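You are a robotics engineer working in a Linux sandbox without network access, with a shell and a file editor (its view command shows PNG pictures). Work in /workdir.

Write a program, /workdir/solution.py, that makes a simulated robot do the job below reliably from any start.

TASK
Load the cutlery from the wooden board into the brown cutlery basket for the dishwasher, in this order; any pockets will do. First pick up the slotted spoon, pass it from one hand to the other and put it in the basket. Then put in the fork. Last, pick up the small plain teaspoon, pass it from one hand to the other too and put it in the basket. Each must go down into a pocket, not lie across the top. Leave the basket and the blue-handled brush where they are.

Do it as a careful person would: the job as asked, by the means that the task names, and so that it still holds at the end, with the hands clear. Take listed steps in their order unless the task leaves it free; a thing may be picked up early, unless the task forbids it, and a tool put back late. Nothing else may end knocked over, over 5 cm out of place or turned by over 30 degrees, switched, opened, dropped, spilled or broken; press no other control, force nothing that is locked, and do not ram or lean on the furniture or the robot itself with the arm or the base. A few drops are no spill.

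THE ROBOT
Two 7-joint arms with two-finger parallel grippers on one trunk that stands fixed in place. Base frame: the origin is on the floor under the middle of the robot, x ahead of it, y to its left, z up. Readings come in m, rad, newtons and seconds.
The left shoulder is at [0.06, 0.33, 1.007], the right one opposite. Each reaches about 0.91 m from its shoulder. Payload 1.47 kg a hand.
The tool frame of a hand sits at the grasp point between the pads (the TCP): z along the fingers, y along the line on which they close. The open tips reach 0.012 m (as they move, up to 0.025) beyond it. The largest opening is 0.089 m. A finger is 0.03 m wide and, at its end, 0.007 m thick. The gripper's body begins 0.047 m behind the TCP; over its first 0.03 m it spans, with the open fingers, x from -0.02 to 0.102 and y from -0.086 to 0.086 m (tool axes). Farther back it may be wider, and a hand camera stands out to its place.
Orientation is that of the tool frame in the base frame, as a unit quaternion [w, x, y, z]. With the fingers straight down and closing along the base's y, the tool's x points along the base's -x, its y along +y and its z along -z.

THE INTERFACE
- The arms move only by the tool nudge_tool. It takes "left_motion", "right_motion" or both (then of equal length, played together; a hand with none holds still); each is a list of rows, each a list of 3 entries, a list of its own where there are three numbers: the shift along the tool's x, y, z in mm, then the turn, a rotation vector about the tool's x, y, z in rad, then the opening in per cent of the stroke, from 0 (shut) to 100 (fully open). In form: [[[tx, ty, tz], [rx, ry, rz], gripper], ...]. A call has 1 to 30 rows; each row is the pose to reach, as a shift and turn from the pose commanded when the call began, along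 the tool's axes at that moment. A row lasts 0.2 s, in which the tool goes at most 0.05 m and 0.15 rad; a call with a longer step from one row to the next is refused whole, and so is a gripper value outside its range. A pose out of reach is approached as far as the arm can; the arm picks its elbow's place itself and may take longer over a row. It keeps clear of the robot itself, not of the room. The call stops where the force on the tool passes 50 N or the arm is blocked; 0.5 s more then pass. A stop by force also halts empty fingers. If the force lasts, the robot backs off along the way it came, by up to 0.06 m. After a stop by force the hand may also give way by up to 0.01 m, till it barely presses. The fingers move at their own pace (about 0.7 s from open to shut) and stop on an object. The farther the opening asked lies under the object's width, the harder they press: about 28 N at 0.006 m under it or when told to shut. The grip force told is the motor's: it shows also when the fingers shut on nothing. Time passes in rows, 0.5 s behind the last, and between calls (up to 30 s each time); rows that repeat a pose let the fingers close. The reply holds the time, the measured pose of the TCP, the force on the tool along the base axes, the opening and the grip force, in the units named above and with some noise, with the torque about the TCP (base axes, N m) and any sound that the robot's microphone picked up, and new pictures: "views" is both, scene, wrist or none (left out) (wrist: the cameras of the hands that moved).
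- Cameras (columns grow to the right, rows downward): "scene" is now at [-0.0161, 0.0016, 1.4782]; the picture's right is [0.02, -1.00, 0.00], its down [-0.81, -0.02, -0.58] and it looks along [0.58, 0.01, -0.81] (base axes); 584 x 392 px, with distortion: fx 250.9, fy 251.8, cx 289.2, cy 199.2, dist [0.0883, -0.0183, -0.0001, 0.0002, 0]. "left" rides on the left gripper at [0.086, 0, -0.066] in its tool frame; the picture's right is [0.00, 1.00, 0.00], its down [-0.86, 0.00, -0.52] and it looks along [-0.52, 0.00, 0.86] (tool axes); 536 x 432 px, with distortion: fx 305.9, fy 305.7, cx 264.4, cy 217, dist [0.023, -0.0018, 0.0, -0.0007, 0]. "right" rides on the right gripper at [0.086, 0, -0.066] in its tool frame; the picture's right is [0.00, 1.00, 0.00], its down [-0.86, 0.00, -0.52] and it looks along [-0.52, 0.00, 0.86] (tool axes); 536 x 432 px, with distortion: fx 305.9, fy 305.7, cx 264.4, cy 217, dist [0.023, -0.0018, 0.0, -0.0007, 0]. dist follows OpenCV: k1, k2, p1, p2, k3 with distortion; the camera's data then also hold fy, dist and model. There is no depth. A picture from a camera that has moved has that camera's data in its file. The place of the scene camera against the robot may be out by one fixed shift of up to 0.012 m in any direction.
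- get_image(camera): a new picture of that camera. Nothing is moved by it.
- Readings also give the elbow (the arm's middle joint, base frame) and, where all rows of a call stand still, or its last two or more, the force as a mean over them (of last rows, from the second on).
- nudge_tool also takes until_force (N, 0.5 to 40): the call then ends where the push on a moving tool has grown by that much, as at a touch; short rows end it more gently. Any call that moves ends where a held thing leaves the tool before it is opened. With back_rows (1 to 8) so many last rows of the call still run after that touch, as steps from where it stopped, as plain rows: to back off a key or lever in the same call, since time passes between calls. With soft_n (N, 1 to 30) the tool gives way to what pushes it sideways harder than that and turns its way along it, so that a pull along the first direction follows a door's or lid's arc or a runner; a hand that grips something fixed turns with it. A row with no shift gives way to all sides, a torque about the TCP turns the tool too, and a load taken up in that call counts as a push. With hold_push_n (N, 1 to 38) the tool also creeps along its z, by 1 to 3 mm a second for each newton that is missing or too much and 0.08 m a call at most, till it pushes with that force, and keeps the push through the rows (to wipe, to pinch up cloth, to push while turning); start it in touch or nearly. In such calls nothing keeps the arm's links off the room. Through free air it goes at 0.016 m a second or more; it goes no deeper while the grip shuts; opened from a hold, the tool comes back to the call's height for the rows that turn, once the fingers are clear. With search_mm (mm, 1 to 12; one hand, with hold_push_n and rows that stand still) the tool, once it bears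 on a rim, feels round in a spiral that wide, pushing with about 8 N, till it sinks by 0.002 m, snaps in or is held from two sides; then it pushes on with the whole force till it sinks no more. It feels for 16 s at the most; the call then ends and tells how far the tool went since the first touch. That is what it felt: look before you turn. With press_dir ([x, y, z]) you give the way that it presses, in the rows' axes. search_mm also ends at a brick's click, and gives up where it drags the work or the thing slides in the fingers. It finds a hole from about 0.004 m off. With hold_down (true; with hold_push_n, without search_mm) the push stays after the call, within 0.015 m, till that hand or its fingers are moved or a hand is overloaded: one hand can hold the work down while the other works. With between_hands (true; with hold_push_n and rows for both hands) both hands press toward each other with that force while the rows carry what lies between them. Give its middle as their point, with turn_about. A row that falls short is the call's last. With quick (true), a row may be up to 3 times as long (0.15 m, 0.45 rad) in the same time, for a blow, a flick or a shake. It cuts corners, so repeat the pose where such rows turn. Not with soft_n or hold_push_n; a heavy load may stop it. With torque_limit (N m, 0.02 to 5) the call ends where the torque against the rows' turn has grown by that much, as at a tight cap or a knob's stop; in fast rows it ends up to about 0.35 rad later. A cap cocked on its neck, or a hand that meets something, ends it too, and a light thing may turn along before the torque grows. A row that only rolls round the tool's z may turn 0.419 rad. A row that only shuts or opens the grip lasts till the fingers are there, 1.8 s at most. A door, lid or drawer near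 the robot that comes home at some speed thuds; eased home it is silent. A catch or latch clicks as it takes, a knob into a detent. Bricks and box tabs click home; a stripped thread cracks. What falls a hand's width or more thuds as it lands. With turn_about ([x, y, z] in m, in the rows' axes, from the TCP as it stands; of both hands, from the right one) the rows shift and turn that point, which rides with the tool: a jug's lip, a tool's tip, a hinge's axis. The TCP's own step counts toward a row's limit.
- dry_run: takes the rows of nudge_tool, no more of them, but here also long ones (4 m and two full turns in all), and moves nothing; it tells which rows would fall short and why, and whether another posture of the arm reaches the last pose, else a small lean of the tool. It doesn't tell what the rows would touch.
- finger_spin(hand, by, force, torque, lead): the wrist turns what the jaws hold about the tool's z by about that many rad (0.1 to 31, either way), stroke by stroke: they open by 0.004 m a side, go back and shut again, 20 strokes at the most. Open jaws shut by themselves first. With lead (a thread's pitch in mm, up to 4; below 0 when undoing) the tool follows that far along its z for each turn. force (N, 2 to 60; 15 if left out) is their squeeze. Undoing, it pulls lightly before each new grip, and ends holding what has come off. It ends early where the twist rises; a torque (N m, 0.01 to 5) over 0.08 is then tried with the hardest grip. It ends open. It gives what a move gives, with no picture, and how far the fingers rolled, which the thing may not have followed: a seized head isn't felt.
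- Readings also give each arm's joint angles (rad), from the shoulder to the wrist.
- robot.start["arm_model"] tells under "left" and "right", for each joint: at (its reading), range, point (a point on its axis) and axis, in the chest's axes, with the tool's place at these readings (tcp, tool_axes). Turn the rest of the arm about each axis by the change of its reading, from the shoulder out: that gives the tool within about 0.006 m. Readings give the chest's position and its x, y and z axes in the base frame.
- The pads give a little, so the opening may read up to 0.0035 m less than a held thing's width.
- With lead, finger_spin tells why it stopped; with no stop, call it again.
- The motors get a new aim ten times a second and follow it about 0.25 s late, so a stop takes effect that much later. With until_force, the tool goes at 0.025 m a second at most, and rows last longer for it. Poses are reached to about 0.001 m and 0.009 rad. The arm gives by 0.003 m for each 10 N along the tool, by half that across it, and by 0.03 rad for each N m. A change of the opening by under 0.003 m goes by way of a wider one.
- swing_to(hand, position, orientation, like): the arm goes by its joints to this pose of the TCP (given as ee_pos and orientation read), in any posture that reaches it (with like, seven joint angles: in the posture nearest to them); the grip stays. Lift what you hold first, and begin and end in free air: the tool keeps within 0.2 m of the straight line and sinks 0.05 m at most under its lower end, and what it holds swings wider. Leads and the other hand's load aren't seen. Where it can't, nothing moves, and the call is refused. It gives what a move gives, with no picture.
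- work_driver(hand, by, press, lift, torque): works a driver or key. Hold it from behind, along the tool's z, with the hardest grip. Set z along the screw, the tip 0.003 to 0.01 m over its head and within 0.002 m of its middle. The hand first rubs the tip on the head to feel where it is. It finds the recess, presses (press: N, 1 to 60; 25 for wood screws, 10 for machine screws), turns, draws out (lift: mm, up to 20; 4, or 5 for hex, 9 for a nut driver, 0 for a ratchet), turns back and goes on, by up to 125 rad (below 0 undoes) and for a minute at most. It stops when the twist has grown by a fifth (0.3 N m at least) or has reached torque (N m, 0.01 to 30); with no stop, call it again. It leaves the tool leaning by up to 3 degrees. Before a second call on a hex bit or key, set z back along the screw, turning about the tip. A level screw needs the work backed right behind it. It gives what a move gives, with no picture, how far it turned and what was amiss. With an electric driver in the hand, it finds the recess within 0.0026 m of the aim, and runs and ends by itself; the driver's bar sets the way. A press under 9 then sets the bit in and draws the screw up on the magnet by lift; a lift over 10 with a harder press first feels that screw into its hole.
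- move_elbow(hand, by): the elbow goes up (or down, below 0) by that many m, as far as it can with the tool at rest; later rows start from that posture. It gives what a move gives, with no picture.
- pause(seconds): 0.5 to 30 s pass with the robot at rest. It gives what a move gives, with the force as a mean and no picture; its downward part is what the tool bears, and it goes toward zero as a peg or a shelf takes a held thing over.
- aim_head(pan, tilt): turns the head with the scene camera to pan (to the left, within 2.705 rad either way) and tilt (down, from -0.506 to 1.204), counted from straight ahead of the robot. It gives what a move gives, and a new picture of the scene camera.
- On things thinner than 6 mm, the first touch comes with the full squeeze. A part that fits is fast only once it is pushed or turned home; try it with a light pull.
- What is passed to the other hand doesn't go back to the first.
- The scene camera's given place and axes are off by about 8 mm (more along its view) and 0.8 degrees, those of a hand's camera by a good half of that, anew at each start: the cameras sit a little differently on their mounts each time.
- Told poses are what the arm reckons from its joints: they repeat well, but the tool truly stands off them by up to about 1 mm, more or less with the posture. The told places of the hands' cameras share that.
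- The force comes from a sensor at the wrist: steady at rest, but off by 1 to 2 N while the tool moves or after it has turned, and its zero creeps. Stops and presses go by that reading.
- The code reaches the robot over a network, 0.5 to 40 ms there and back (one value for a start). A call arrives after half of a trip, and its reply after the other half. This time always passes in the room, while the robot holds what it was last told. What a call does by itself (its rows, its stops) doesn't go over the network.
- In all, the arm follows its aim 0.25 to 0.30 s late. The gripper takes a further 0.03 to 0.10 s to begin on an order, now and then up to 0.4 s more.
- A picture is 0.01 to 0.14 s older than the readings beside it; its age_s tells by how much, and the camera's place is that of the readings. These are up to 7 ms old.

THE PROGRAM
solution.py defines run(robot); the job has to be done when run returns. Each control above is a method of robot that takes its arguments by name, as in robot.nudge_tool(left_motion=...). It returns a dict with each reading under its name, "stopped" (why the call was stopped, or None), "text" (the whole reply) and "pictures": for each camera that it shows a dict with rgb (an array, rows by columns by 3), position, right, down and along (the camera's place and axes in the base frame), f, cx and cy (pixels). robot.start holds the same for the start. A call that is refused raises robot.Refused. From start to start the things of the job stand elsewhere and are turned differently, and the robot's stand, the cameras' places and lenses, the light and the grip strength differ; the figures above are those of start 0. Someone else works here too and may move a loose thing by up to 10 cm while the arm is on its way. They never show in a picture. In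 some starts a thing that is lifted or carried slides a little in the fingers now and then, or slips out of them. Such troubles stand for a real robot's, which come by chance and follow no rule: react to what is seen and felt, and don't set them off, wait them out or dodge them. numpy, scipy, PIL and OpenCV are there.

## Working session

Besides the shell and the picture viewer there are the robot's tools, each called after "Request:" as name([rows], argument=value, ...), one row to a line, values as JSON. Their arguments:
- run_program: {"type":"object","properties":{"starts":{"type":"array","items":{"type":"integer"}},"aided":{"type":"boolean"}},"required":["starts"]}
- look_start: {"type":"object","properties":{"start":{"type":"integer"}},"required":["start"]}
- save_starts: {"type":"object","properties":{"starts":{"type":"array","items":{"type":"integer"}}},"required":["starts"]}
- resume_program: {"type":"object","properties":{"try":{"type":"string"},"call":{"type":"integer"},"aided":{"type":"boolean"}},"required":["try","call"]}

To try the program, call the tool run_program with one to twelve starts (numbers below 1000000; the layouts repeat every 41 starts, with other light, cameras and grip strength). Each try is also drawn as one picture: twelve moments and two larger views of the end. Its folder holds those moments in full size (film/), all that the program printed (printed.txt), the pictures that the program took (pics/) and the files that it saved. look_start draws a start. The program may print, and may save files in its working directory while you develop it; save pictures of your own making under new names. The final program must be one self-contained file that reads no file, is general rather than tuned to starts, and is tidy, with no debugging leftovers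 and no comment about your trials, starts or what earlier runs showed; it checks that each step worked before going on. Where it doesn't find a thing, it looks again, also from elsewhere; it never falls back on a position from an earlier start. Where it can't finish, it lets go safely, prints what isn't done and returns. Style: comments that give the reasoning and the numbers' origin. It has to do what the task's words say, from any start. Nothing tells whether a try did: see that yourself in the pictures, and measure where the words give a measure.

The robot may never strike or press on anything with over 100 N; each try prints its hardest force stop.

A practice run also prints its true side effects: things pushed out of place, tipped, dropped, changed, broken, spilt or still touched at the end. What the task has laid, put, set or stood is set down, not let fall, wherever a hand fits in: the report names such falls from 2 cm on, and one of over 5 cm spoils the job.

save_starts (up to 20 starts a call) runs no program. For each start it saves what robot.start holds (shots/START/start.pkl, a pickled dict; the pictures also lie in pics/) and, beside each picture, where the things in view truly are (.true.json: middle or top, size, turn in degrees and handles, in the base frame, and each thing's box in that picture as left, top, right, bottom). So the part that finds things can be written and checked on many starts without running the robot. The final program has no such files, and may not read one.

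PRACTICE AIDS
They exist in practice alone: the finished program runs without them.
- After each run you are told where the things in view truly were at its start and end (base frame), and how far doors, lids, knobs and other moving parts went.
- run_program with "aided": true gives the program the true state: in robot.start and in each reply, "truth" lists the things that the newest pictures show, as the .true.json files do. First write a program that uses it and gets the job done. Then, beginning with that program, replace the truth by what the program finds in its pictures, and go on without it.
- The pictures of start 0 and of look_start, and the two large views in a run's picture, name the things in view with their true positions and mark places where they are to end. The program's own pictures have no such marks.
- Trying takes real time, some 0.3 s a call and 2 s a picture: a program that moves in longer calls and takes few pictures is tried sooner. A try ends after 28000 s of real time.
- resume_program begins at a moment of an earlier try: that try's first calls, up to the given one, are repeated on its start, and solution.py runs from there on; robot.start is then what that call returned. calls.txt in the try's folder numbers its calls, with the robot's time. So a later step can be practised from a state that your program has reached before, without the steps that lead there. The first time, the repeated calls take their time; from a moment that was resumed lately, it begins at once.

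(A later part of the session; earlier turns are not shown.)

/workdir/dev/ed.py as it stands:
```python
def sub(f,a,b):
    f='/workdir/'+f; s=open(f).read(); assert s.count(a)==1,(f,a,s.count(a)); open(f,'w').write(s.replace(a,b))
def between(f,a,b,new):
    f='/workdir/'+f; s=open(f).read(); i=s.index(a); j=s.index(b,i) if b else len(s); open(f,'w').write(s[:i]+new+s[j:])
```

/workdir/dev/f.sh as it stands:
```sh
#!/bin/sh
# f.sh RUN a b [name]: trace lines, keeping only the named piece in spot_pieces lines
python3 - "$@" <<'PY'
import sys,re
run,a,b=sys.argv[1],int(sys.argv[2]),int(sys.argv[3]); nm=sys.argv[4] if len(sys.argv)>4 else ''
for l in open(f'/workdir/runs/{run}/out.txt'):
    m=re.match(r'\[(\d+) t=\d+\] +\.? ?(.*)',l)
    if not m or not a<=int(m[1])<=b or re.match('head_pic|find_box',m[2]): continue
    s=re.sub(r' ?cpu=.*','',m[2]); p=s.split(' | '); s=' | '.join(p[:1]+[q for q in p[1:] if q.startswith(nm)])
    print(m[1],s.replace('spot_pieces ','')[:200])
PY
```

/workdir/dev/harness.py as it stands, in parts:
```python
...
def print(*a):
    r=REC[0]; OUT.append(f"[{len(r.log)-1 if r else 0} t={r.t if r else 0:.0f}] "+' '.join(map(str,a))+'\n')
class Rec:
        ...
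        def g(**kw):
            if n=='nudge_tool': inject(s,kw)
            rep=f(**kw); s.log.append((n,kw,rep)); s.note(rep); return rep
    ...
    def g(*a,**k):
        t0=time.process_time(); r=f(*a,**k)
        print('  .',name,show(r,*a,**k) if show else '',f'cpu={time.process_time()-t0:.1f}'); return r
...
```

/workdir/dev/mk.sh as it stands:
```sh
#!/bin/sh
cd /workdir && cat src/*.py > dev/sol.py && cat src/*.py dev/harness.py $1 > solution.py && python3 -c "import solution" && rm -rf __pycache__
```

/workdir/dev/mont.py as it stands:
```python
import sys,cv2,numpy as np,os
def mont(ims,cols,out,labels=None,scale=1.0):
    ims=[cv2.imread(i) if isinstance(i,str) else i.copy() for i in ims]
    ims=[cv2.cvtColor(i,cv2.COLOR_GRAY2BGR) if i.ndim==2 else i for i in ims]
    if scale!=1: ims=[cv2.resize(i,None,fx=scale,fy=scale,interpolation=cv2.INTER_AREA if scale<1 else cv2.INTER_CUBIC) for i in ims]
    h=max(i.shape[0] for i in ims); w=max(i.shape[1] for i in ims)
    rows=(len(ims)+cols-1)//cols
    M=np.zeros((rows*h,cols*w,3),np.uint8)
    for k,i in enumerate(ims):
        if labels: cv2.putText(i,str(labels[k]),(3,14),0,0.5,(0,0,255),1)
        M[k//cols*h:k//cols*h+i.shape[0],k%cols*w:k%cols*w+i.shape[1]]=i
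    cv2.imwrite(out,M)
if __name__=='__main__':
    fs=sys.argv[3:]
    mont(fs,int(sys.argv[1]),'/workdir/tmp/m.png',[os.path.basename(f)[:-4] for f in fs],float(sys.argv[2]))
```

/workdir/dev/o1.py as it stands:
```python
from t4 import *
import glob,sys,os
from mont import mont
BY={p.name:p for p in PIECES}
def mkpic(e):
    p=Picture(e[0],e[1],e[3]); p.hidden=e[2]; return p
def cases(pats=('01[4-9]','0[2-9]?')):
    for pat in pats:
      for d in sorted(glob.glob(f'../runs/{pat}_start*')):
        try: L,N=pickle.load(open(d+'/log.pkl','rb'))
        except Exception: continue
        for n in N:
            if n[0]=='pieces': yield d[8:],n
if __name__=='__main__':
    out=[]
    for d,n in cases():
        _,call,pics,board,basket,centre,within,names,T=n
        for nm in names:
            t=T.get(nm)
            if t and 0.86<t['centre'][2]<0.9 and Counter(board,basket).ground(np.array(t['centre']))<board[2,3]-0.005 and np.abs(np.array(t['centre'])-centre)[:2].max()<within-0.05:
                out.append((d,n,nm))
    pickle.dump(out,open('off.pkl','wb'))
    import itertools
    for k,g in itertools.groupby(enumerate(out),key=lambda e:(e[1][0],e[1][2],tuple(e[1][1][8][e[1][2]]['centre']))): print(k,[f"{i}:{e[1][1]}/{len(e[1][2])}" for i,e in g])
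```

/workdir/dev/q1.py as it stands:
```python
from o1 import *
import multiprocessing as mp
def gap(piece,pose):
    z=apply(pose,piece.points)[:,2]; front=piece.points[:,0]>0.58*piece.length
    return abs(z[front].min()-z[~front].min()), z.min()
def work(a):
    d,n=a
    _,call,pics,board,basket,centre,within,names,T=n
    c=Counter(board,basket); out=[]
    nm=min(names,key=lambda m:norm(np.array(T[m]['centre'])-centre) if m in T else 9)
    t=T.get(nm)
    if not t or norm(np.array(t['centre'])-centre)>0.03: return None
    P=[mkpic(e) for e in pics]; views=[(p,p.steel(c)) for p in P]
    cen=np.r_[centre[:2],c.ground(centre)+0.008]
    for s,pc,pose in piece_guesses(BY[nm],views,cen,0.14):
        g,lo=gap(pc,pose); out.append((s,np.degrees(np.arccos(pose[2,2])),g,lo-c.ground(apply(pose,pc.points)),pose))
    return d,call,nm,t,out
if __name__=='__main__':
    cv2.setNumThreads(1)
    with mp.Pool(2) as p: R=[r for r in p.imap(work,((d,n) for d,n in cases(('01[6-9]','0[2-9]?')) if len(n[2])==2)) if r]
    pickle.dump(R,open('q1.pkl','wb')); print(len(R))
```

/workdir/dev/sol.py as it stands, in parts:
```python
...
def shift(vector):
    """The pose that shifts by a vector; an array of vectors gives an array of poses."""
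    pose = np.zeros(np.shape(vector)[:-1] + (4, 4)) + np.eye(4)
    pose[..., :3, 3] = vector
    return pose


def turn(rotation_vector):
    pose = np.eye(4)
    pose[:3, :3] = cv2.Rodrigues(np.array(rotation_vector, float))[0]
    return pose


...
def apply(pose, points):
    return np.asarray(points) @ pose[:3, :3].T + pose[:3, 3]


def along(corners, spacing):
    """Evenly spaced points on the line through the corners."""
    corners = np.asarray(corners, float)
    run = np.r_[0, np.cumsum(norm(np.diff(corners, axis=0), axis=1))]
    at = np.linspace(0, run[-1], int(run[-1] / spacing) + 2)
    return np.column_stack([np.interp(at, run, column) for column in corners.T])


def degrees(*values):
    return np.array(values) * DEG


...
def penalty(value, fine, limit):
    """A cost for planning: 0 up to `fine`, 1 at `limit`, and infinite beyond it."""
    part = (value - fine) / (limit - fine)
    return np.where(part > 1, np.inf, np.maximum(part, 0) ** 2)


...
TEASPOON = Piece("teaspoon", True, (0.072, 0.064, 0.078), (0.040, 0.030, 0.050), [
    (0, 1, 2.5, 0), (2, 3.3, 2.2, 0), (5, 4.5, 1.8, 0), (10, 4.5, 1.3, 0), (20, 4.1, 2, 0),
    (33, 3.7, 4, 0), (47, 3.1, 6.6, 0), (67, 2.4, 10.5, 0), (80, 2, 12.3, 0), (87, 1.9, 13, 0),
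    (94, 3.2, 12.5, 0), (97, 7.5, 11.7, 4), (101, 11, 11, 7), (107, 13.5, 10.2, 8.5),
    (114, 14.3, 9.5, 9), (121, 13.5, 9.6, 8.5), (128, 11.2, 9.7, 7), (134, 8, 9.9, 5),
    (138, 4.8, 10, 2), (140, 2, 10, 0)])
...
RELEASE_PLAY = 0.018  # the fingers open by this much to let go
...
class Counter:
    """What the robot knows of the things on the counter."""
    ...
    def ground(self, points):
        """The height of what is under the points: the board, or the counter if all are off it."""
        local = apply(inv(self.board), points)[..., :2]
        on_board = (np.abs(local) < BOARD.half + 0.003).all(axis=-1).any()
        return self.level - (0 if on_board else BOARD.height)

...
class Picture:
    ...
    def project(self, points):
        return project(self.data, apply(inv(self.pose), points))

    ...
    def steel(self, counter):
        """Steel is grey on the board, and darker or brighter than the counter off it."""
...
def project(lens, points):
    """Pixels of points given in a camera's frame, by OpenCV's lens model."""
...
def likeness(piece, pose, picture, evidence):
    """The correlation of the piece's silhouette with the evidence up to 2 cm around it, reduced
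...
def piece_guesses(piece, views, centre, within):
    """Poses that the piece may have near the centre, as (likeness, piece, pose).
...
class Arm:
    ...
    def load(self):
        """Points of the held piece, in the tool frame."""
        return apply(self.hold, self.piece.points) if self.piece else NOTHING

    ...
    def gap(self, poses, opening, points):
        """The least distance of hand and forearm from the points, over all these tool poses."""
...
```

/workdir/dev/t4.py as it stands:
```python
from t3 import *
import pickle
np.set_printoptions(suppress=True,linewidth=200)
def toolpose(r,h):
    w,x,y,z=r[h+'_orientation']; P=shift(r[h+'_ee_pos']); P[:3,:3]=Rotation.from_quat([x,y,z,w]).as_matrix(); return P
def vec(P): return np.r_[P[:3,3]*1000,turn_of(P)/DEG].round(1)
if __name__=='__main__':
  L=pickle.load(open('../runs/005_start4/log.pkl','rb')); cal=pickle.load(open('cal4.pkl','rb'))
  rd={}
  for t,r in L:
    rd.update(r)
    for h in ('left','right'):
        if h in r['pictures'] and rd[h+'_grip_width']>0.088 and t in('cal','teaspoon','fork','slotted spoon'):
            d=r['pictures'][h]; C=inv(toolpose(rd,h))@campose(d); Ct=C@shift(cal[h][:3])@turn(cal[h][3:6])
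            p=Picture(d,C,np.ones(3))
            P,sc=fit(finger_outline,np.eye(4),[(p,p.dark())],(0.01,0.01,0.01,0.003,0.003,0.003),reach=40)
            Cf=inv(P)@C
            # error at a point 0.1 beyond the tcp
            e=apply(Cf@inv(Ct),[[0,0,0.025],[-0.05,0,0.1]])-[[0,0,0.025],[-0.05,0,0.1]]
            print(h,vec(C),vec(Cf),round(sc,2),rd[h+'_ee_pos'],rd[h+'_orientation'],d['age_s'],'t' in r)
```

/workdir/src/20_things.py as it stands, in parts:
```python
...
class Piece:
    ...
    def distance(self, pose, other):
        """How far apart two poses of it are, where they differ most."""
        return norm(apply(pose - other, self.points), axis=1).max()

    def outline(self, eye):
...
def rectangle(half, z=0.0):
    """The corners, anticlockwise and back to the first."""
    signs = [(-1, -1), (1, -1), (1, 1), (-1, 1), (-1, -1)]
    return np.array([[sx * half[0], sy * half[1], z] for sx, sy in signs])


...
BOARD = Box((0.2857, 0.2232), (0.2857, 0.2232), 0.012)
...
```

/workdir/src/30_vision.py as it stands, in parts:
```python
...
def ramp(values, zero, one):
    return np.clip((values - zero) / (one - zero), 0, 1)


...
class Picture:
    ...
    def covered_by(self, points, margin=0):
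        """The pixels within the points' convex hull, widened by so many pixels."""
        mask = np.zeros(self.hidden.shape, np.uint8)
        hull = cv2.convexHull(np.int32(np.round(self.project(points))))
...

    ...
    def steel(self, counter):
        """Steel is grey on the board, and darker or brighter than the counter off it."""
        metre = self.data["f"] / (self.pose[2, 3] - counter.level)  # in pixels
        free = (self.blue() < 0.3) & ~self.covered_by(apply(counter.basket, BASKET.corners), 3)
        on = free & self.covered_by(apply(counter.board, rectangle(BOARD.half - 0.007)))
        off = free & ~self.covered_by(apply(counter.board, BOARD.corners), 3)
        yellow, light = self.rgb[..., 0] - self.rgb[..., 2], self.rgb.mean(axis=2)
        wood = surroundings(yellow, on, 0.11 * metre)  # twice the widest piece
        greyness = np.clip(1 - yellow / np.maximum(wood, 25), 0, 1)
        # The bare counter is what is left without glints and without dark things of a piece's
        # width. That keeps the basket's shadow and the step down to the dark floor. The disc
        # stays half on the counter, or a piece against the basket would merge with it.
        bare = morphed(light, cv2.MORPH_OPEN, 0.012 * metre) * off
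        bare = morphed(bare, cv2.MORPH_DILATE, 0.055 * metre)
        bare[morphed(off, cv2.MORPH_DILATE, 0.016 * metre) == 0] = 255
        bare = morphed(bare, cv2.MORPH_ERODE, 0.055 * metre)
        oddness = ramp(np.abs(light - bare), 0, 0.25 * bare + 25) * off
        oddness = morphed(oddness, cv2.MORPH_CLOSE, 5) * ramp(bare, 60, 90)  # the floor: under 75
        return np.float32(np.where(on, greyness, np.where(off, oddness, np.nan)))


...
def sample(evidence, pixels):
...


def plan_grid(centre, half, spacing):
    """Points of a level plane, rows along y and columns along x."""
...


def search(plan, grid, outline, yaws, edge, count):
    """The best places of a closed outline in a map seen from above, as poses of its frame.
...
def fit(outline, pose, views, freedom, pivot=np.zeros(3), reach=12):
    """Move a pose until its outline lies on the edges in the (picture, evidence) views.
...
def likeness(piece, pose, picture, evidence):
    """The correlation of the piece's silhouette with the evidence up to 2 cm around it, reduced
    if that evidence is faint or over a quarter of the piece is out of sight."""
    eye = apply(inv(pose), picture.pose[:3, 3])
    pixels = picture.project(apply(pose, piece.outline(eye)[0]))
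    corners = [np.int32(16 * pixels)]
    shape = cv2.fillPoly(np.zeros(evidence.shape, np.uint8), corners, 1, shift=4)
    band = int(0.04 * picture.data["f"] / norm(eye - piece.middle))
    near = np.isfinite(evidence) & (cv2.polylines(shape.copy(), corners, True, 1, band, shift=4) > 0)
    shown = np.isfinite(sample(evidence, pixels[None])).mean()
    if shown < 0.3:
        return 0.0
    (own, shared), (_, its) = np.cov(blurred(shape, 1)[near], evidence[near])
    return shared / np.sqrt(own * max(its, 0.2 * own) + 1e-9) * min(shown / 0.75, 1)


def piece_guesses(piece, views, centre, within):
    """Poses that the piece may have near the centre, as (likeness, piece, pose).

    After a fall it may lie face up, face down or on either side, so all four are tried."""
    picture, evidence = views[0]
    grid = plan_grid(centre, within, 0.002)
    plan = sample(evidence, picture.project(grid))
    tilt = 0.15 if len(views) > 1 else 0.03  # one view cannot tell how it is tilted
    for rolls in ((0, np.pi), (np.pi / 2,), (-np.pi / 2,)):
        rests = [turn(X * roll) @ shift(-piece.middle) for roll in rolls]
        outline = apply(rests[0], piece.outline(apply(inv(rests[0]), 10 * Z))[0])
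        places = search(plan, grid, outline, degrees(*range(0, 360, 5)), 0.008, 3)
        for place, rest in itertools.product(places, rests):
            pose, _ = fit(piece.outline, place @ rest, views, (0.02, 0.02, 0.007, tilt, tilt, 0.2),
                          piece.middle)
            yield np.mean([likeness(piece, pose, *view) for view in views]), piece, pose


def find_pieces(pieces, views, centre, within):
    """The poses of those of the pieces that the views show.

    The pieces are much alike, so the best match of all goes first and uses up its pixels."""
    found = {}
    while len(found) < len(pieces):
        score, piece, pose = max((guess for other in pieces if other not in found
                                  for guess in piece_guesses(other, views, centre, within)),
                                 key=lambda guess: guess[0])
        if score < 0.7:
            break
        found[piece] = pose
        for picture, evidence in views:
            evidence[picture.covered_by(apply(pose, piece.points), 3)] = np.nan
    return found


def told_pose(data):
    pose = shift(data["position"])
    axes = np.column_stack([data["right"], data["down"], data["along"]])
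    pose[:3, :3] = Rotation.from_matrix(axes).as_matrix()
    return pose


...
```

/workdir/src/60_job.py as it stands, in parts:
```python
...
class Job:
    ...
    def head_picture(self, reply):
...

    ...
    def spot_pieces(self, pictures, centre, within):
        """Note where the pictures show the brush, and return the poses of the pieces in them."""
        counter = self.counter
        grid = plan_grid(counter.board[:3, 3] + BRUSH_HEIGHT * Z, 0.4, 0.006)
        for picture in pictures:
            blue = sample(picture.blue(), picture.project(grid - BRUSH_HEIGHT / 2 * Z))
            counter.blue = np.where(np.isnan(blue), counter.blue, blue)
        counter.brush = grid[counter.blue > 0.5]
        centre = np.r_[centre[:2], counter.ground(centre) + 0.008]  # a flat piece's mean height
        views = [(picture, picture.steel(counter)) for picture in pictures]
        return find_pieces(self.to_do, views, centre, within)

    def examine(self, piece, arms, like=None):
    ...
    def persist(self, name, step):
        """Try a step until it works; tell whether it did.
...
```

```bash
cd /workdir/dev; sed -i 's/    c=Counter(board,basket); out=\[\]/    c=Counter(board,basket); out=[]\n    if not names: return None/' q1.py; time python3 q1.py; cat > q2.py <<'E'
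from o1 import *
R=pickle.load(open('q1.pkl','rb'))
def ev(f,verbose=False):
    bad=0;n=0
    for d,call,nm,t,out in R:
        b=max(out,key=f)
        if b[0]<0.7: continue
        n+=1
        if abs(b[1]-t['tilt'])>50:
            bad+=1
            good=max((o for o in out if abs(o[1]-t['tilt'])<=50),key=f,default=None)
            if verbose: print(d,call,nm[:4],'true',t['tilt'],'got %.3f tilt %.0f gap %.0f lo %.0f'%(b[0],b[1],b[2]*1e3,b[3]*1e3),'| right %.3f tilt %.0f gap %.0f lo %.0f'%(good[0],good[1],good[2]*1e3,good[3]*1e3) if good else None)
    return bad,n
print(ev(lambda o:o[0],True))
for k in (1,2,4,8):
  for cap in (0.006,0.012,0.02): print(k,cap,ev(lambda o:o[0]-k*min(o[2],cap)))
E
python3 q2.py
```

```text
453
016_start7 33 slot true 0 got 0.884 tilt 172 gap 6 lo 1 | right 0.880 tilt 2 gap 1 lo 1
016_start7 59 slot true 0 got 0.918 tilt 172 gap 8 lo 5 | right 0.913 tilt 1 gap 4 lo 2
019_start12 92 slot true 175 got 0.860 tilt 6 gap 11 lo -9 | right 0.856 tilt 175 gap 2 lo 2
019_start12 132 slot true 175 got 0.856 tilt 6 gap 11 lo -9 | right 0.854 tilt 175 gap 2 lo 1
019_start12 274 slot true 175 got 0.862 tilt 6 gap 11 lo -8 | right 0.861 tilt 175 gap 2 lo 2
019_start6 176 fork true 174 got 0.872 tilt 1 gap 2 lo -5 | right 0.871 tilt 172 gap 8 lo -2
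021_start12 209 fork true 0 got 0.828 tilt 174 gap 1 lo 2 | right 0.827 tilt 2 gap 3 lo -1
021_start5 431 teas true 7 got 0.786 tilt 91 gap 9 lo -6 | right 0.779 tilt 1 gap 2 lo -0
021_start5 517 teas true 7 got 0.767 tilt 90 gap 8 lo -6 | right 0.766 tilt 0 gap 1 lo -1
022_start48 32 slot true 0 got 0.925 tilt 173 gap 5 lo 0 | right 0.912 tilt 1 gap 3 lo -1
023_start84 285 teas true 176 got 0.920 tilt 13 gap 20 lo -12 | right 0.915 tilt 176 gap 1 lo 1
023_start84 299 teas true 176 got 0.909 tilt 12 gap 20 lo -11 | right 0.890 tilt 175 gap 2 lo -1
023_start84 313 teas true 176 got 0.905 tilt 12 gap 19 lo -12 | right 0.901 tilt 176 gap 2 lo -1
023_start84 325 teas true 176 got 0.904 tilt 12 gap 19 lo -11 | right 0.898 tilt 175 gap 2 lo -1
023_start84 339 teas true 176 got 0.907 tilt 13 gap 20 lo -12 | right 0.898 tilt 175 gap 2 lo -1
023_start84 351 teas true 176 got 0.910 tilt 13 gap 20 lo -11 | right 0.906 tilt 174 gap 3 lo -3
023_start84 365 teas true 176 got 0.925 tilt 14 gap 21 lo -12 | right 0.898 tilt 178 gap 1 lo 4
023_start84 377 teas true 176 got 0.905 tilt 12 gap 19 lo -11 | right 0.900 tilt 175 gap 2 lo -2
023_start84 400 teas true 176 got 0.907 tilt 12 gap 19 lo -11 | right 0.905 tilt 174 gap 3 lo -3
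023_start84 431 teas true 176 got 0.903 tilt 11 gap 19 lo -8 | right 0.897 tilt 175 gap 2 lo -0
023_start89 32 slot true 0 got 0.850 tilt 172 gap 7 lo 2 | right 0.832 tilt 1 gap 1 lo 2
(21, 453)
1 0.006 (15, 453)
1 0.012 (9, 453)
1 0.02 (9, 453)
2 0.006 (11, 453)
2 0.012 (9, 453)
2 0.02 (8, 453)
4 0.006 (15, 453)
4 0.012 (14, 453)
4 0.02 (14, 453)
8 0.006 (31, 453)
8 0.012 (33, 453)
8 0.02 (33, 453)
real	2m18.509s
user	4m30.466s
sys	0m3.525s
```

```bash
cd /workdir/dev; cat >> q2.py <<'E'
print()
for k in (0.5,1,1.5,2,3):
  print(k,[ev(lambda o:o[0]-k*np.clip(abs(o[3])+abs(o[3]+o[2]),lo,cap))[0] for lo in (0,0.004) for cap in (0.012,0.02,0.04)], [ev(lambda o:o[0]-k*np.clip(max(abs(o[3]),abs(o[3]+o[2])),lo,cap))[0] for lo in (0,0.004) for cap in (0.012,0.02,0.04)],[ev(lambda o:o[0]-k*np.clip(o[2],lo,cap))[0] for lo in (0.002,0.004) for cap in (0.012,0.02,0.04)])
ev(lambda o:o[0]-2*np.clip(o[2],0.004,0.02),True)
E
python3 q2.py | tail -18
```

```text
4 0.012 (14, 453)
4 0.02 (14, 453)
8 0.006 (31, 453)
8 0.012 (33, 453)
8 0.02 (33, 453)

0.5 [14, 9, 9, 16, 10, 10] [14, 14, 14, 17, 17, 17] [15, 11, 11, 19, 13, 13]
1 [6, 5, 5, 9, 7, 7] [7, 7, 7, 11, 11, 11] [10, 10, 10, 12, 11, 11]
1.5 [6, 5, 5, 6, 5, 5] [6, 6, 6, 9, 9, 9] [8, 6, 6, 9, 8, 8]
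2 [5, 5, 5, 6, 5, 5] [5, 5, 5, 8, 8, 8] [7, 6, 6, 9, 7, 7]
3 [6, 5, 5, 6, 5, 5] [8, 8, 8, 7, 7, 7] [7, 7, 7, 8, 7, 7]
016_start7 33 slot true 0 got 0.884 tilt 172 gap 6 lo 1 | right 0.880 tilt 2 gap 1 lo 1
019_start19 71 slot true 169 got 0.742 tilt 1 gap 2 lo -6 | right 0.745 tilt 171 gap 11 lo -4
019_start6 176 fork true 174 got 0.872 tilt 1 gap 2 lo -5 | right 0.871 tilt 172 gap 8 lo -2
019_start6 288 fork true 174 got 0.871 tilt 1 gap 1 lo -5 | right 0.871 tilt 172 gap 8 lo -2
021_start12 209 fork true 0 got 0.828 tilt 174 gap 1 lo 2 | right 0.827 tilt 2 gap 3 lo -1
022_start48 32 slot true 0 got 0.925 tilt 173 gap 5 lo 0 | right 0.912 tilt 1 gap 3 lo -1
023_start89 32 slot true 0 got 0.850 tilt 172 gap 7 lo 2 | right 0.832 tilt 1 gap 1 lo 2
```

```bash
cd /workdir; for d in runs/02[0-3]_start*; do awk -v d=$d '/put_in/{f=1;s=""} f&&/spot_pieces/{s=s"\n   "substr($0,1,200); n++} /: in the basket|beside the basket/{if(f&&n>1) print d,$0,s; f=0;n=0}' $d/out.txt; done; sh dev/f.sh 023_start89 215 225; sh dev/f.sh 023_start85 20 84 slot | cut -c1-150
```

```text
runs/022_start56 [336 t=614] teaspoon: in the basket 
   [330 t=607]   . spot_pieces views 1 | teas [908, 471, 876] yaw -86 pitch 0 roll -180 err [331, 218, -63] -24 tilt 72 cpu=0.5
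   [336 t=614]   . spot_pieces views 2 cpu=0.7
runs/023_start83 [255 t=450] teaspoon: in the basket 
   [249 t=444]   . spot_pieces views 1 | teas [565, 241, 876] yaw -170 pitch 0 roll -90 err [37, 176, -59] -4 tilt 63 cpu=0.5
   [255 t=450]   . spot_pieces views 2 cpu=1.1
runs/023_start86 [135 t=252] teaspoon: in the basket 
   [129 t=246]   . spot_pieces views 1 | teas [599, 463, 875] yaw 74 pitch 0 roll -90 err [91, 115, -57] -36 tilt 66 cpu=0.6
   [135 t=252]   . spot_pieces views 2 cpu=0.9
runs/023_start87 [142 t=274] teaspoon: in the basket 
   [135 t=266]   . spot_pieces views 1 | teas [954, 577, 877] yaw 84 pitch 0 roll 180 err [485, -15, -57] 89 tilt 67 cpu=0.5
   [142 t=274]   . spot_pieces views 2 cpu=0.9
runs/023_start88 [134 t=239] teaspoon: in the basket 
   [128 t=232]   . spot_pieces views 1 | teas [949, 485, 876] yaw 83 pitch 0 roll 180 err [477, 136, -56] 103 tilt 62 cpu=0.5
   [134 t=239]   . spot_pieces views 2 cpu=0.9
runs/023_start89 [222 t=417] teaspoon: in the basket 
   [216 t=410]   . spot_pieces views 1 | teas [907, 533, 876] yaw 81 pitch -0 roll -90 err [377, 324, -60] -99 tilt 72 cpu=0.9
   [222 t=417]   . spot_pieces views 2 cpu=0.7
216 measure_basket 
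216 views 1 | teas [907, 533, 876] yaw 81 pitch -0 roll -90 err [377, 324, -60] -99 tilt 72
222 views 2
222 teaspoon: in the basket
224 END cpu 71
29 measure_basket 
29 views 1 | slot [587, -247, 886] yaw 153 pitch -0 roll -0 err [0, -3, -4] 0 tilt 0
29 survey board [639, -351, 878] yaw 89.3 basket [587, 101, 999] yaw 168.7 TRUE [([0.585, 0.101, 0.934], 79.0), ([0.64, -0.349, 0.874], -90.0)]
29 choose_grip right place 0.096 side/lean/cant [0.0, 0.0, 0.0] play 0.018
37 views 2 | slot [588, -245, 885] yaw 153 pitch -1 roll -0 err [1, -1, -5] -0 tilt 0
40 still_lies False
46 views 2 | slot [512, -252, 885] yaw 157 pitch -1 roll 0 err [2, -1, -5] -1 tilt 0
46 choose_grip right place 0.096 side/lean/cant [0.0, 0.0, 0.0] play 0.018
52 views 2 | slot [511, -252, 884] yaw 157 pitch -1 roll -1 err [1, -1, -6] -1 tilt 0
55 still_lies True
56 touch right hit=False left [0, 0, 0] w=27.6
57 touch right hit=True left [0, 0, 12] w=27.6
58 take right slotted spoon w=10.8 at [509, -251, 905]
65 touch left hit=False left [-1, 0, 0] w=44.5
66 take left slotted spoon w=2.9 at [580, -170, 1042]
68 pass_over 
73 turn_upright 
77 touch left hit=False left [1, -1, 0] w=2.9
78 touch left hit=True left [-5, 0, 14] w=2.9
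80 put_in {'slotted spoon': 2}
83 measure_basket 
83 views 1
83 slotted spoon: in the basket
83 choose_grip right place 0.15 side/lean/cant [0.0, 12.0, 0.0] play 0.018
```

```bash
cd /workdir/dev; cat > q3.py <<'E'
from o1 import *
ims=[];lab=[]
for run,c1,c2 in (('022_start56',330,336),('023_start83',249,255),('023_start86',129,135),('023_start87',135,142),('023_start88',128,134),('023_start89',216,222)):
    L,N=pickle.load(open(f'../runs/{run}/log.pkl','rb'))
    for n in N:
        if n[0]=='pieces' and n[1] in (c1,c2):
            _,call,pics,board,basket,centre,within,names,T=n
            c=Counter(board,basket); P=[mkpic(e) for e in pics]; views=[(p,p.steel(c)) for p in P]
            cen=np.r_[centre[:2],c.ground(centre)+0.008]
            s,pc,pose=max(piece_guesses(TEASPOON,views,cen,within),key=lambda g:g[0])
            print(run,call,round(s,2),[round(likeness(pc,pose,*v),2) for v in views],np.round(apply(pose,pc.middle),3))
            if call==c1:
                im=np.ascontiguousarray(P[0].data['rgb'][...,::-1]); px=P[0].project(apply(pose,pc.middle)); cv2.circle(im,tuple(np.int32(px)),50,(0,0,255),1)
                ims.append(im); lab.append(run); ims.append(np.uint8(np.nan_to_num(views[0][1]*255,nan=80))); lab.append('')
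mont(ims,4,'../tmp/m.png',lab,0.75)
E
python3 q3.py
```

```text
022_start56 330 0.72 [np.float64(0.72)] [0.908 0.471 0.876]
022_start56 336 0.32 [np.float64(0.51), np.float64(0.12)] [1.05  0.374 0.875]
023_start83 249 0.72 [np.float64(0.72)] [0.565 0.241 0.876]
023_start83 255 0.38 [np.float64(0.43), np.float64(0.33)] [0.407 0.345 0.875]
023_start86 129 0.71 [np.float64(0.71)] [0.599 0.463 0.875]
023_start86 135 0.63 [np.float64(0.69), np.float64(0.58)] [0.552 0.402 0.875]
023_start87 135 0.74 [np.float64(0.74)] [0.954 0.577 0.877]
023_start87 142 0.32 [np.float64(0.49), np.float64(0.14)] [1.006 0.48  0.877]
023_start88 128 0.71 [np.float64(0.71)] [0.949 0.485 0.876]
023_start88 134 0.27 [np.float64(0.4), np.float64(0.14)] [1.09  0.474 0.876]
023_start89 216 0.73 [np.float64(0.73)] [0.907 0.533 0.876]
023_start89 222 0.34 [np.float64(0.5), np.float64(0.19)] [1.049 0.507 0.877]
```

View /workdir/tmp/m.png

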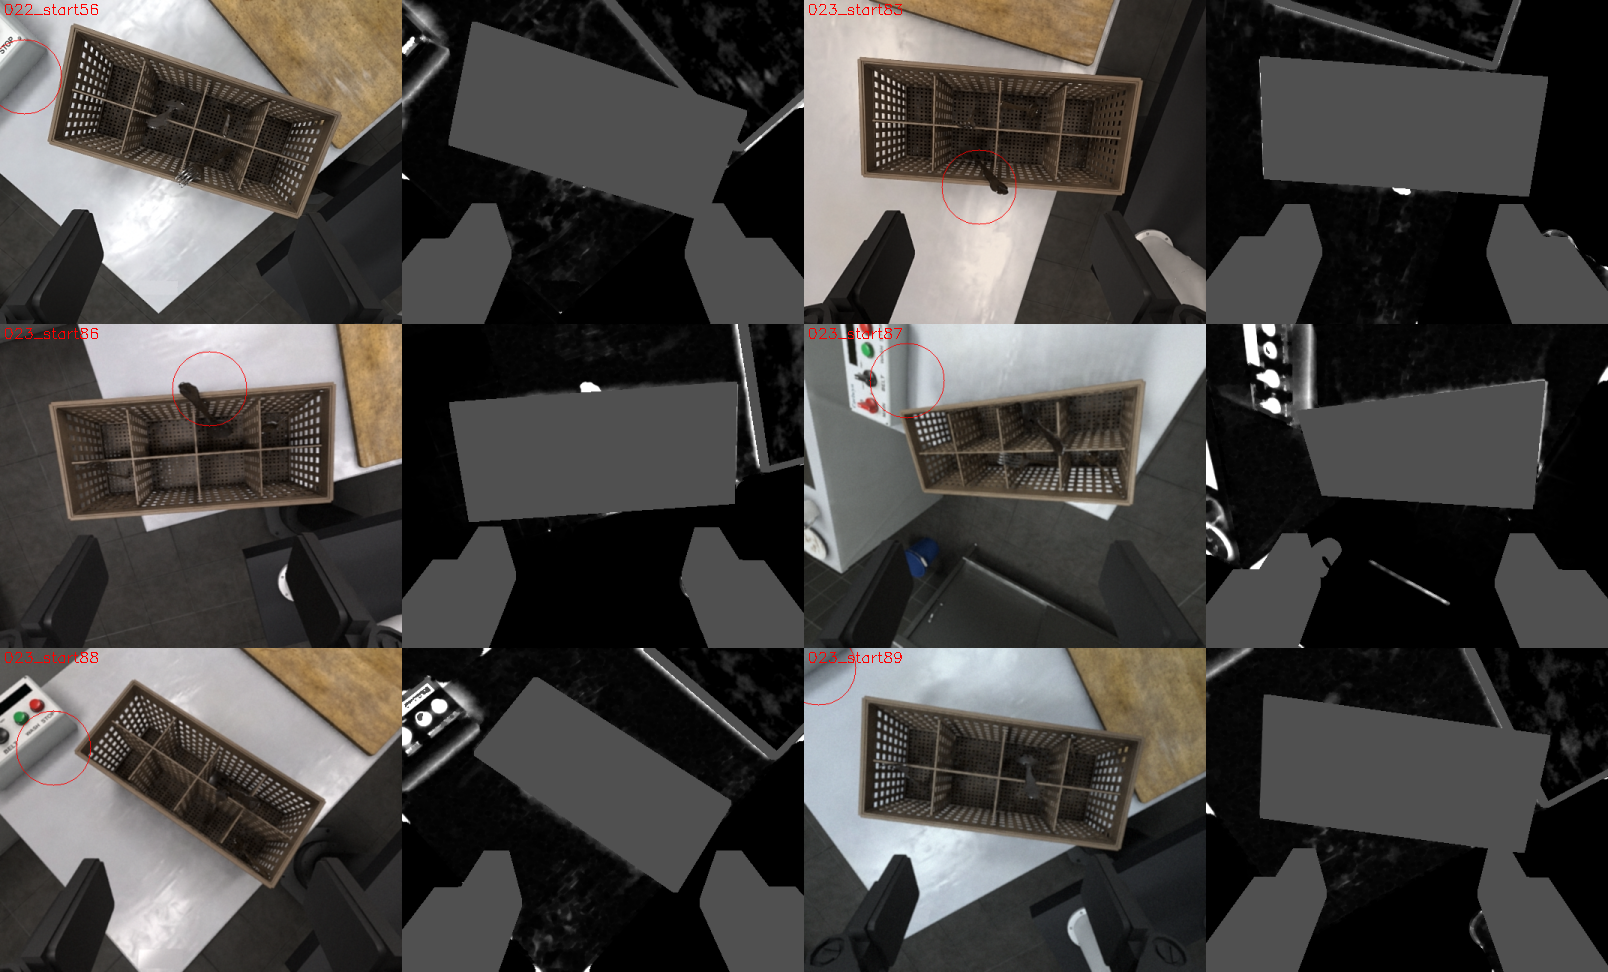

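```bash
cd /workdir; cat dev/ed.py; python3 - <<'E'
import sys; sys.path.insert(0,'dev')
from ed import *
sub('src/20_things.py','''        """How far apart two poses of it are, where they differ most."""
        return norm(apply(pose - other, self.points), axis=1).max()
''','''        """How far any part of it in one pose is from where it is in the other."""
        return cdist(apply(pose, self.points), apply(other, self.points)).min(axis=1).max()

    def unrest(self, pose, ground):
        """How far a pose is from resting on the ground on both sides of its point of balance."""
        heights = apply(pose, self.points)[:, 2] - ground
        head = self.points[:, 0] > 0.58 * self.length  # the head is the heavier end
        return abs(heights[head].min()) + abs(heights[~head].min())
''')
sub('src/30_vision.py','''        off = free & ~self.covered_by(apply(counter.board, BOARD.corners), 3)
''','''        # Before and behind the board, the counter soon ends or is out of reach.
        strip = apply(counter.board, along(rectangle(BOARD.half + [0.8, 0.04]), 0.05))
        off = (free & self.covered_by(strip)
               & ~self.covered_by(apply(counter.board, BOARD.corners), 3))
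''')
between('src/30_vision.py','def piece_guesses','def told_pose','''def piece_guesses(piece, views, centre, within):
    """Poses that the piece may have near a spot on the ground, as (score, piece, pose).

    After a fall it may lie face up, face down or on either side, so all four are tried. Their
    silhouettes differ by as little as 0.03 in likeness; so much goes to resting on the ground."""
    picture, evidence = views[0]
    grid = plan_grid(centre + 0.008 * Z, within, 0.002)  # at a flat piece's mean height
    plan = sample(evidence, picture.project(grid))
    tilt = 0.15 if len(views) > 1 else 0.03  # one view cannot tell how it is tilted
    for rolls in ((0, np.pi), (np.pi / 2,), (-np.pi / 2,)):
        rests = [turn(X * roll) @ shift(-piece.middle) for roll in rolls]
        outline = apply(rests[0], piece.outline(apply(inv(rests[0]), 10 * Z))[0])
        places = search(plan, grid, outline, degrees(*range(0, 360, 5)), 0.008, 3)
        for place, rest in itertools.product(places, rests):
            pose, _ = fit(piece.outline, place @ rest, views, (0.02, 0.02, 0.007, tilt, tilt, 0.2),
                          piece.middle)
            score = np.mean([likeness(piece, pose, *view) for view in views])
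            if score > 0.7:  # about what half a silhouette gives, such as a bowl with no handle
                yield score - 0.03 * ramp(piece.unrest(pose, centre[2]), 0, 0.02), piece, pose


def find_pieces(pieces, views, centre, within):
    """The poses of those of the pieces that the views show.

    The pieces are much alike, so the best match of all goes first and uses up its pixels."""
    found = {}
    while guesses := [guess for piece in pieces if piece not in found
                      for guess in piece_guesses(piece, views, centre, within)]:
        _, piece, pose = max(guesses, key=lambda guess: guess[0])
        found[piece] = pose
        for picture, evidence in views:
            evidence[picture.covered_by(apply(pose, piece.points), 3)] = np.nan
    return found


''')
sub('src/60_job.py','''        centre = np.r_[centre[:2], counter.ground(centre) + 0.008]  # a flat piece's mean height
        views = [(picture, picture.steel(counter)) for picture in pictures]
        return find_pieces(self.to_do, views, centre, within)
''','''        views = [(picture, picture.steel(counter)) for picture in pictures]
        return find_pieces(self.to_do, views, np.r_[centre[:2], counter.ground(centre)], within)
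''')
E
grep -n "def told_pose" -B6 src/30_vision.py; sh dev/mk.sh; sh dev/f.sh 023_start91 120 195 teas | cut -c1-150; sh dev/f.sh 023_start84 100 260 teas | grep -v "touch\|views 2" | cut -c1-150
```

```text
def sub(f,a,b):
    f='/workdir/'+f; s=open(f).read(); assert s.count(a)==1,(f,a,s.count(a)); open(f,'w').write(s.replace(a,b))
def between(f,a,b,new):
    f='/workdir/'+f; s=open(f).read(); i=s.index(a); j=s.index(b,i) if b else len(s); open(f,'w').write(s[:i]+new+s[j:])
272-        found[piece] = pose
273-        for picture, evidence in views:
274-            evidence[picture.covered_by(apply(pose, piece.points), 3)] = np.nan
275-    return found
276-
277-
278:def told_pose(data):
123 turn_upright 
127 teaspoon: it slipped out of the left hand
130 views 1 | teas [355, 173, 880] yaw -90 pitch -0 roll 0 err [-21, -269, -54] -49 tilt 63
139 views 2
142 views 1
147 views 1
152 views 1
157 views 1
160 views 1
164 views 1
169 views 1 | teas [410, 699, 880] yaw 9 pitch 0 roll 180 err [34, 257, -54] 50 tilt 63
177 views 2
183 views 1
190 views 1
193 views 1
193 teaspoon: not confirmed; it fell over the basket and lies nowhere else
195 END cpu 38
100 still_lies True
103 take right teaspoon w=6.8 at [673, -120, 906]
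106 teaspoon: it slipped out of the right hand
113 views 1 | teas [645, 96, 889] yaw -92 pitch -0 roll -0 err [-1, -1, 2] 1 tilt 0
121 choose_grip right place 0.072 side/lean/cant [0.0, -25.0, 0.0] play 0.018
130 still_lies True
133 take right teaspoon w=6.4 at [646, 96, 911]
140 take left teaspoon w=4.0 at [648, 64, 990]
142 pass_over 
146 turn_upright 
148 teaspoon: it slipped out of the left hand
151 views 1 | teas [617, 264, 877] yaw -104 pitch 0 roll 180 err [-1, -1, 2] 0 tilt 18
157 choose_grip left place 0.078 side/lean/cant [180.0, 55.0, 0.0] play 0.018
167 still_lies False
176 still_lies False
185 still_lies False
188 take left teaspoon w=6.0 at [614, 254, 895]
191 teaspoon: it slipped out of the left hand
198 views 1 | teas [530, 169, 889] yaw 107 pitch -0 roll 180 err [5, -6, 8] -2 tilt 20
206 choose_grip left place 0.072 side/lean/cant [180.0, 0.0, 0.0] play 0.018
215 still_lies True
218 take left teaspoon w=6.8 at [524, 177, 905]
222 teaspoon: it slipped out of the left hand
229 views 1 | teas [643, 4, 888] yaw 39 pitch -0 roll 0 err [-2, -3, 0] 0 tilt 176
239 choose_grip left place 0.03 side/lean/cant [0.0, 55.0, 0.0] play 0.018
251 still_lies True
254 take left teaspoon w=8.4 at [613, -20, 906]
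258 teaspoon: it slipped out of the left hand
```

```bash
cd /workdir; cat > src/00_head.py <<'E'
"""Load the slotted spoon, the fork and the teaspoon from the board into the cutlery basket.

The head's camera finds the board and the basket roughly, and the hands' cameras measure them.
Then each piece in turn is
  1. measured from two close views, and looked at once more just before the grip;
  2. pinched where the fingers have felt the board;
  3. if it is a spoon, passed to the other hand, which takes the handle in line with its fingers;
  4. lowered into a free pocket until it meets the floor, and let go there;
  5. looked for round the basket, in case it has fallen out.

The fingers' opening tells after every move whether a piece is still held. Whatever goes wrong
raises a Setback: the hands get clear, the piece is looked for anew, and its steps go on from
where it is. If that does not help, the robot lays down what it holds and says what is not done.
"""

E
python3 - <<'E'
import sys; sys.path.insert(0,'dev')
from ed import *
between('src/60_job.py','def run(robot):',None,'''def run(robot):
    job = Job(robot)
    try:
        going = job.persist("looking round", job.survey)
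        while going and job.to_do:
            going = job.persist(job.to_do[0].name, job.load_next)
    finally:
        job.persist("withdrawing", job.withdraw)
        if job.to_do:
            print("Not done: loading the", ", the ".join(piece.name for piece in job.to_do))
''')
E
sh dev/mk.sh; awk 'length>100{print FILENAME":"FNR": "length" "$0}' src/*.py
```

```text
src/30_vision.py:235: 101     near = np.isfinite(evidence) & (cv2.polylines(shape.copy(), corners, True, 1, band, shift=4) > 0)
src/50_plan.py:268: 102         room = arm.gap(counter.basket @ paths[pocket, way, [3, 2]], opening + RELEASE_PLAY, obstacles)
src/60_job.py:111: 101                 counter.basket = basket @ turn(Z * np.pi * (basket[:, 0] @ counter.basket[:, 0] < 0))
src/60_job.py:118: 101         known, picture = self.counter.basket, self.head_picture(self.robot.get_image(camera="scene"))
```

```bash
cd /workdir; python3 - <<'E'
import sys; sys.path.insert(0,'dev')
from ed import *
sub('src/30_vision.py','''    band = int(0.04 * picture.data["f"] / norm(eye - piece.middle))
    near = np.isfinite(evidence) & (cv2.polylines(shape.copy(), corners, True, 1, band, shift=4) > 0)
''','''    band = int(0.04 * picture.data["f"] / norm(eye - piece.middle))
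    widened = cv2.polylines(shape.copy(), corners, True, 1, band, shift=4)
    near = np.isfinite(evidence) & (widened > 0)
''')
sub('src/50_plan.py','''        room = arm.gap(counter.basket @ paths[pocket, way, [3, 2]], opening + RELEASE_PLAY, obstacles)
        return 2 * penalty(room, 0.018, 0.003)
''','''        lowest = counter.basket @ paths[pocket, way, [3, 2]]
        return 2 * penalty(arm.gap(lowest, opening + RELEASE_PLAY, obstacles), 0.018, 0.003)
''')
sub('src/60_job.py','''                counter.basket = basket @ turn(Z * np.pi * (basket[:, 0] @ counter.basket[:, 0] < 0))
''','''                reverse = basket[:, 0] @ counter.basket[:, 0] < 0
                counter.basket = basket @ turn(Z * np.pi * reverse)
''')
sub('src/60_job.py','''        known, picture = self.counter.basket, self.head_picture(self.robot.get_image(camera="scene"))
        evidence = picture.basket()
''','''        picture = self.head_picture(self.robot.get_image(camera="scene"))
        known, evidence = self.counter.basket, picture.basket()
''')
E
sh dev/mk.sh; cd dev; python3 q3.py 2>&1 | tail -5
```

```text
Traceback (most recent call last):
  File "/workdir/dev/q3.py", line 10, in <module>
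    s,pc,pose=max(piece_guesses(TEASPOON,views,cen,within),key=lambda g:g[0])
              ~~~^^^^^^^^^^^^^^^^^^^^^^^^^^^^^^^^^^^^^^^^^^^^^^^^^^^^^^^^^^^^
ValueError: max() iterable argument is empty
```

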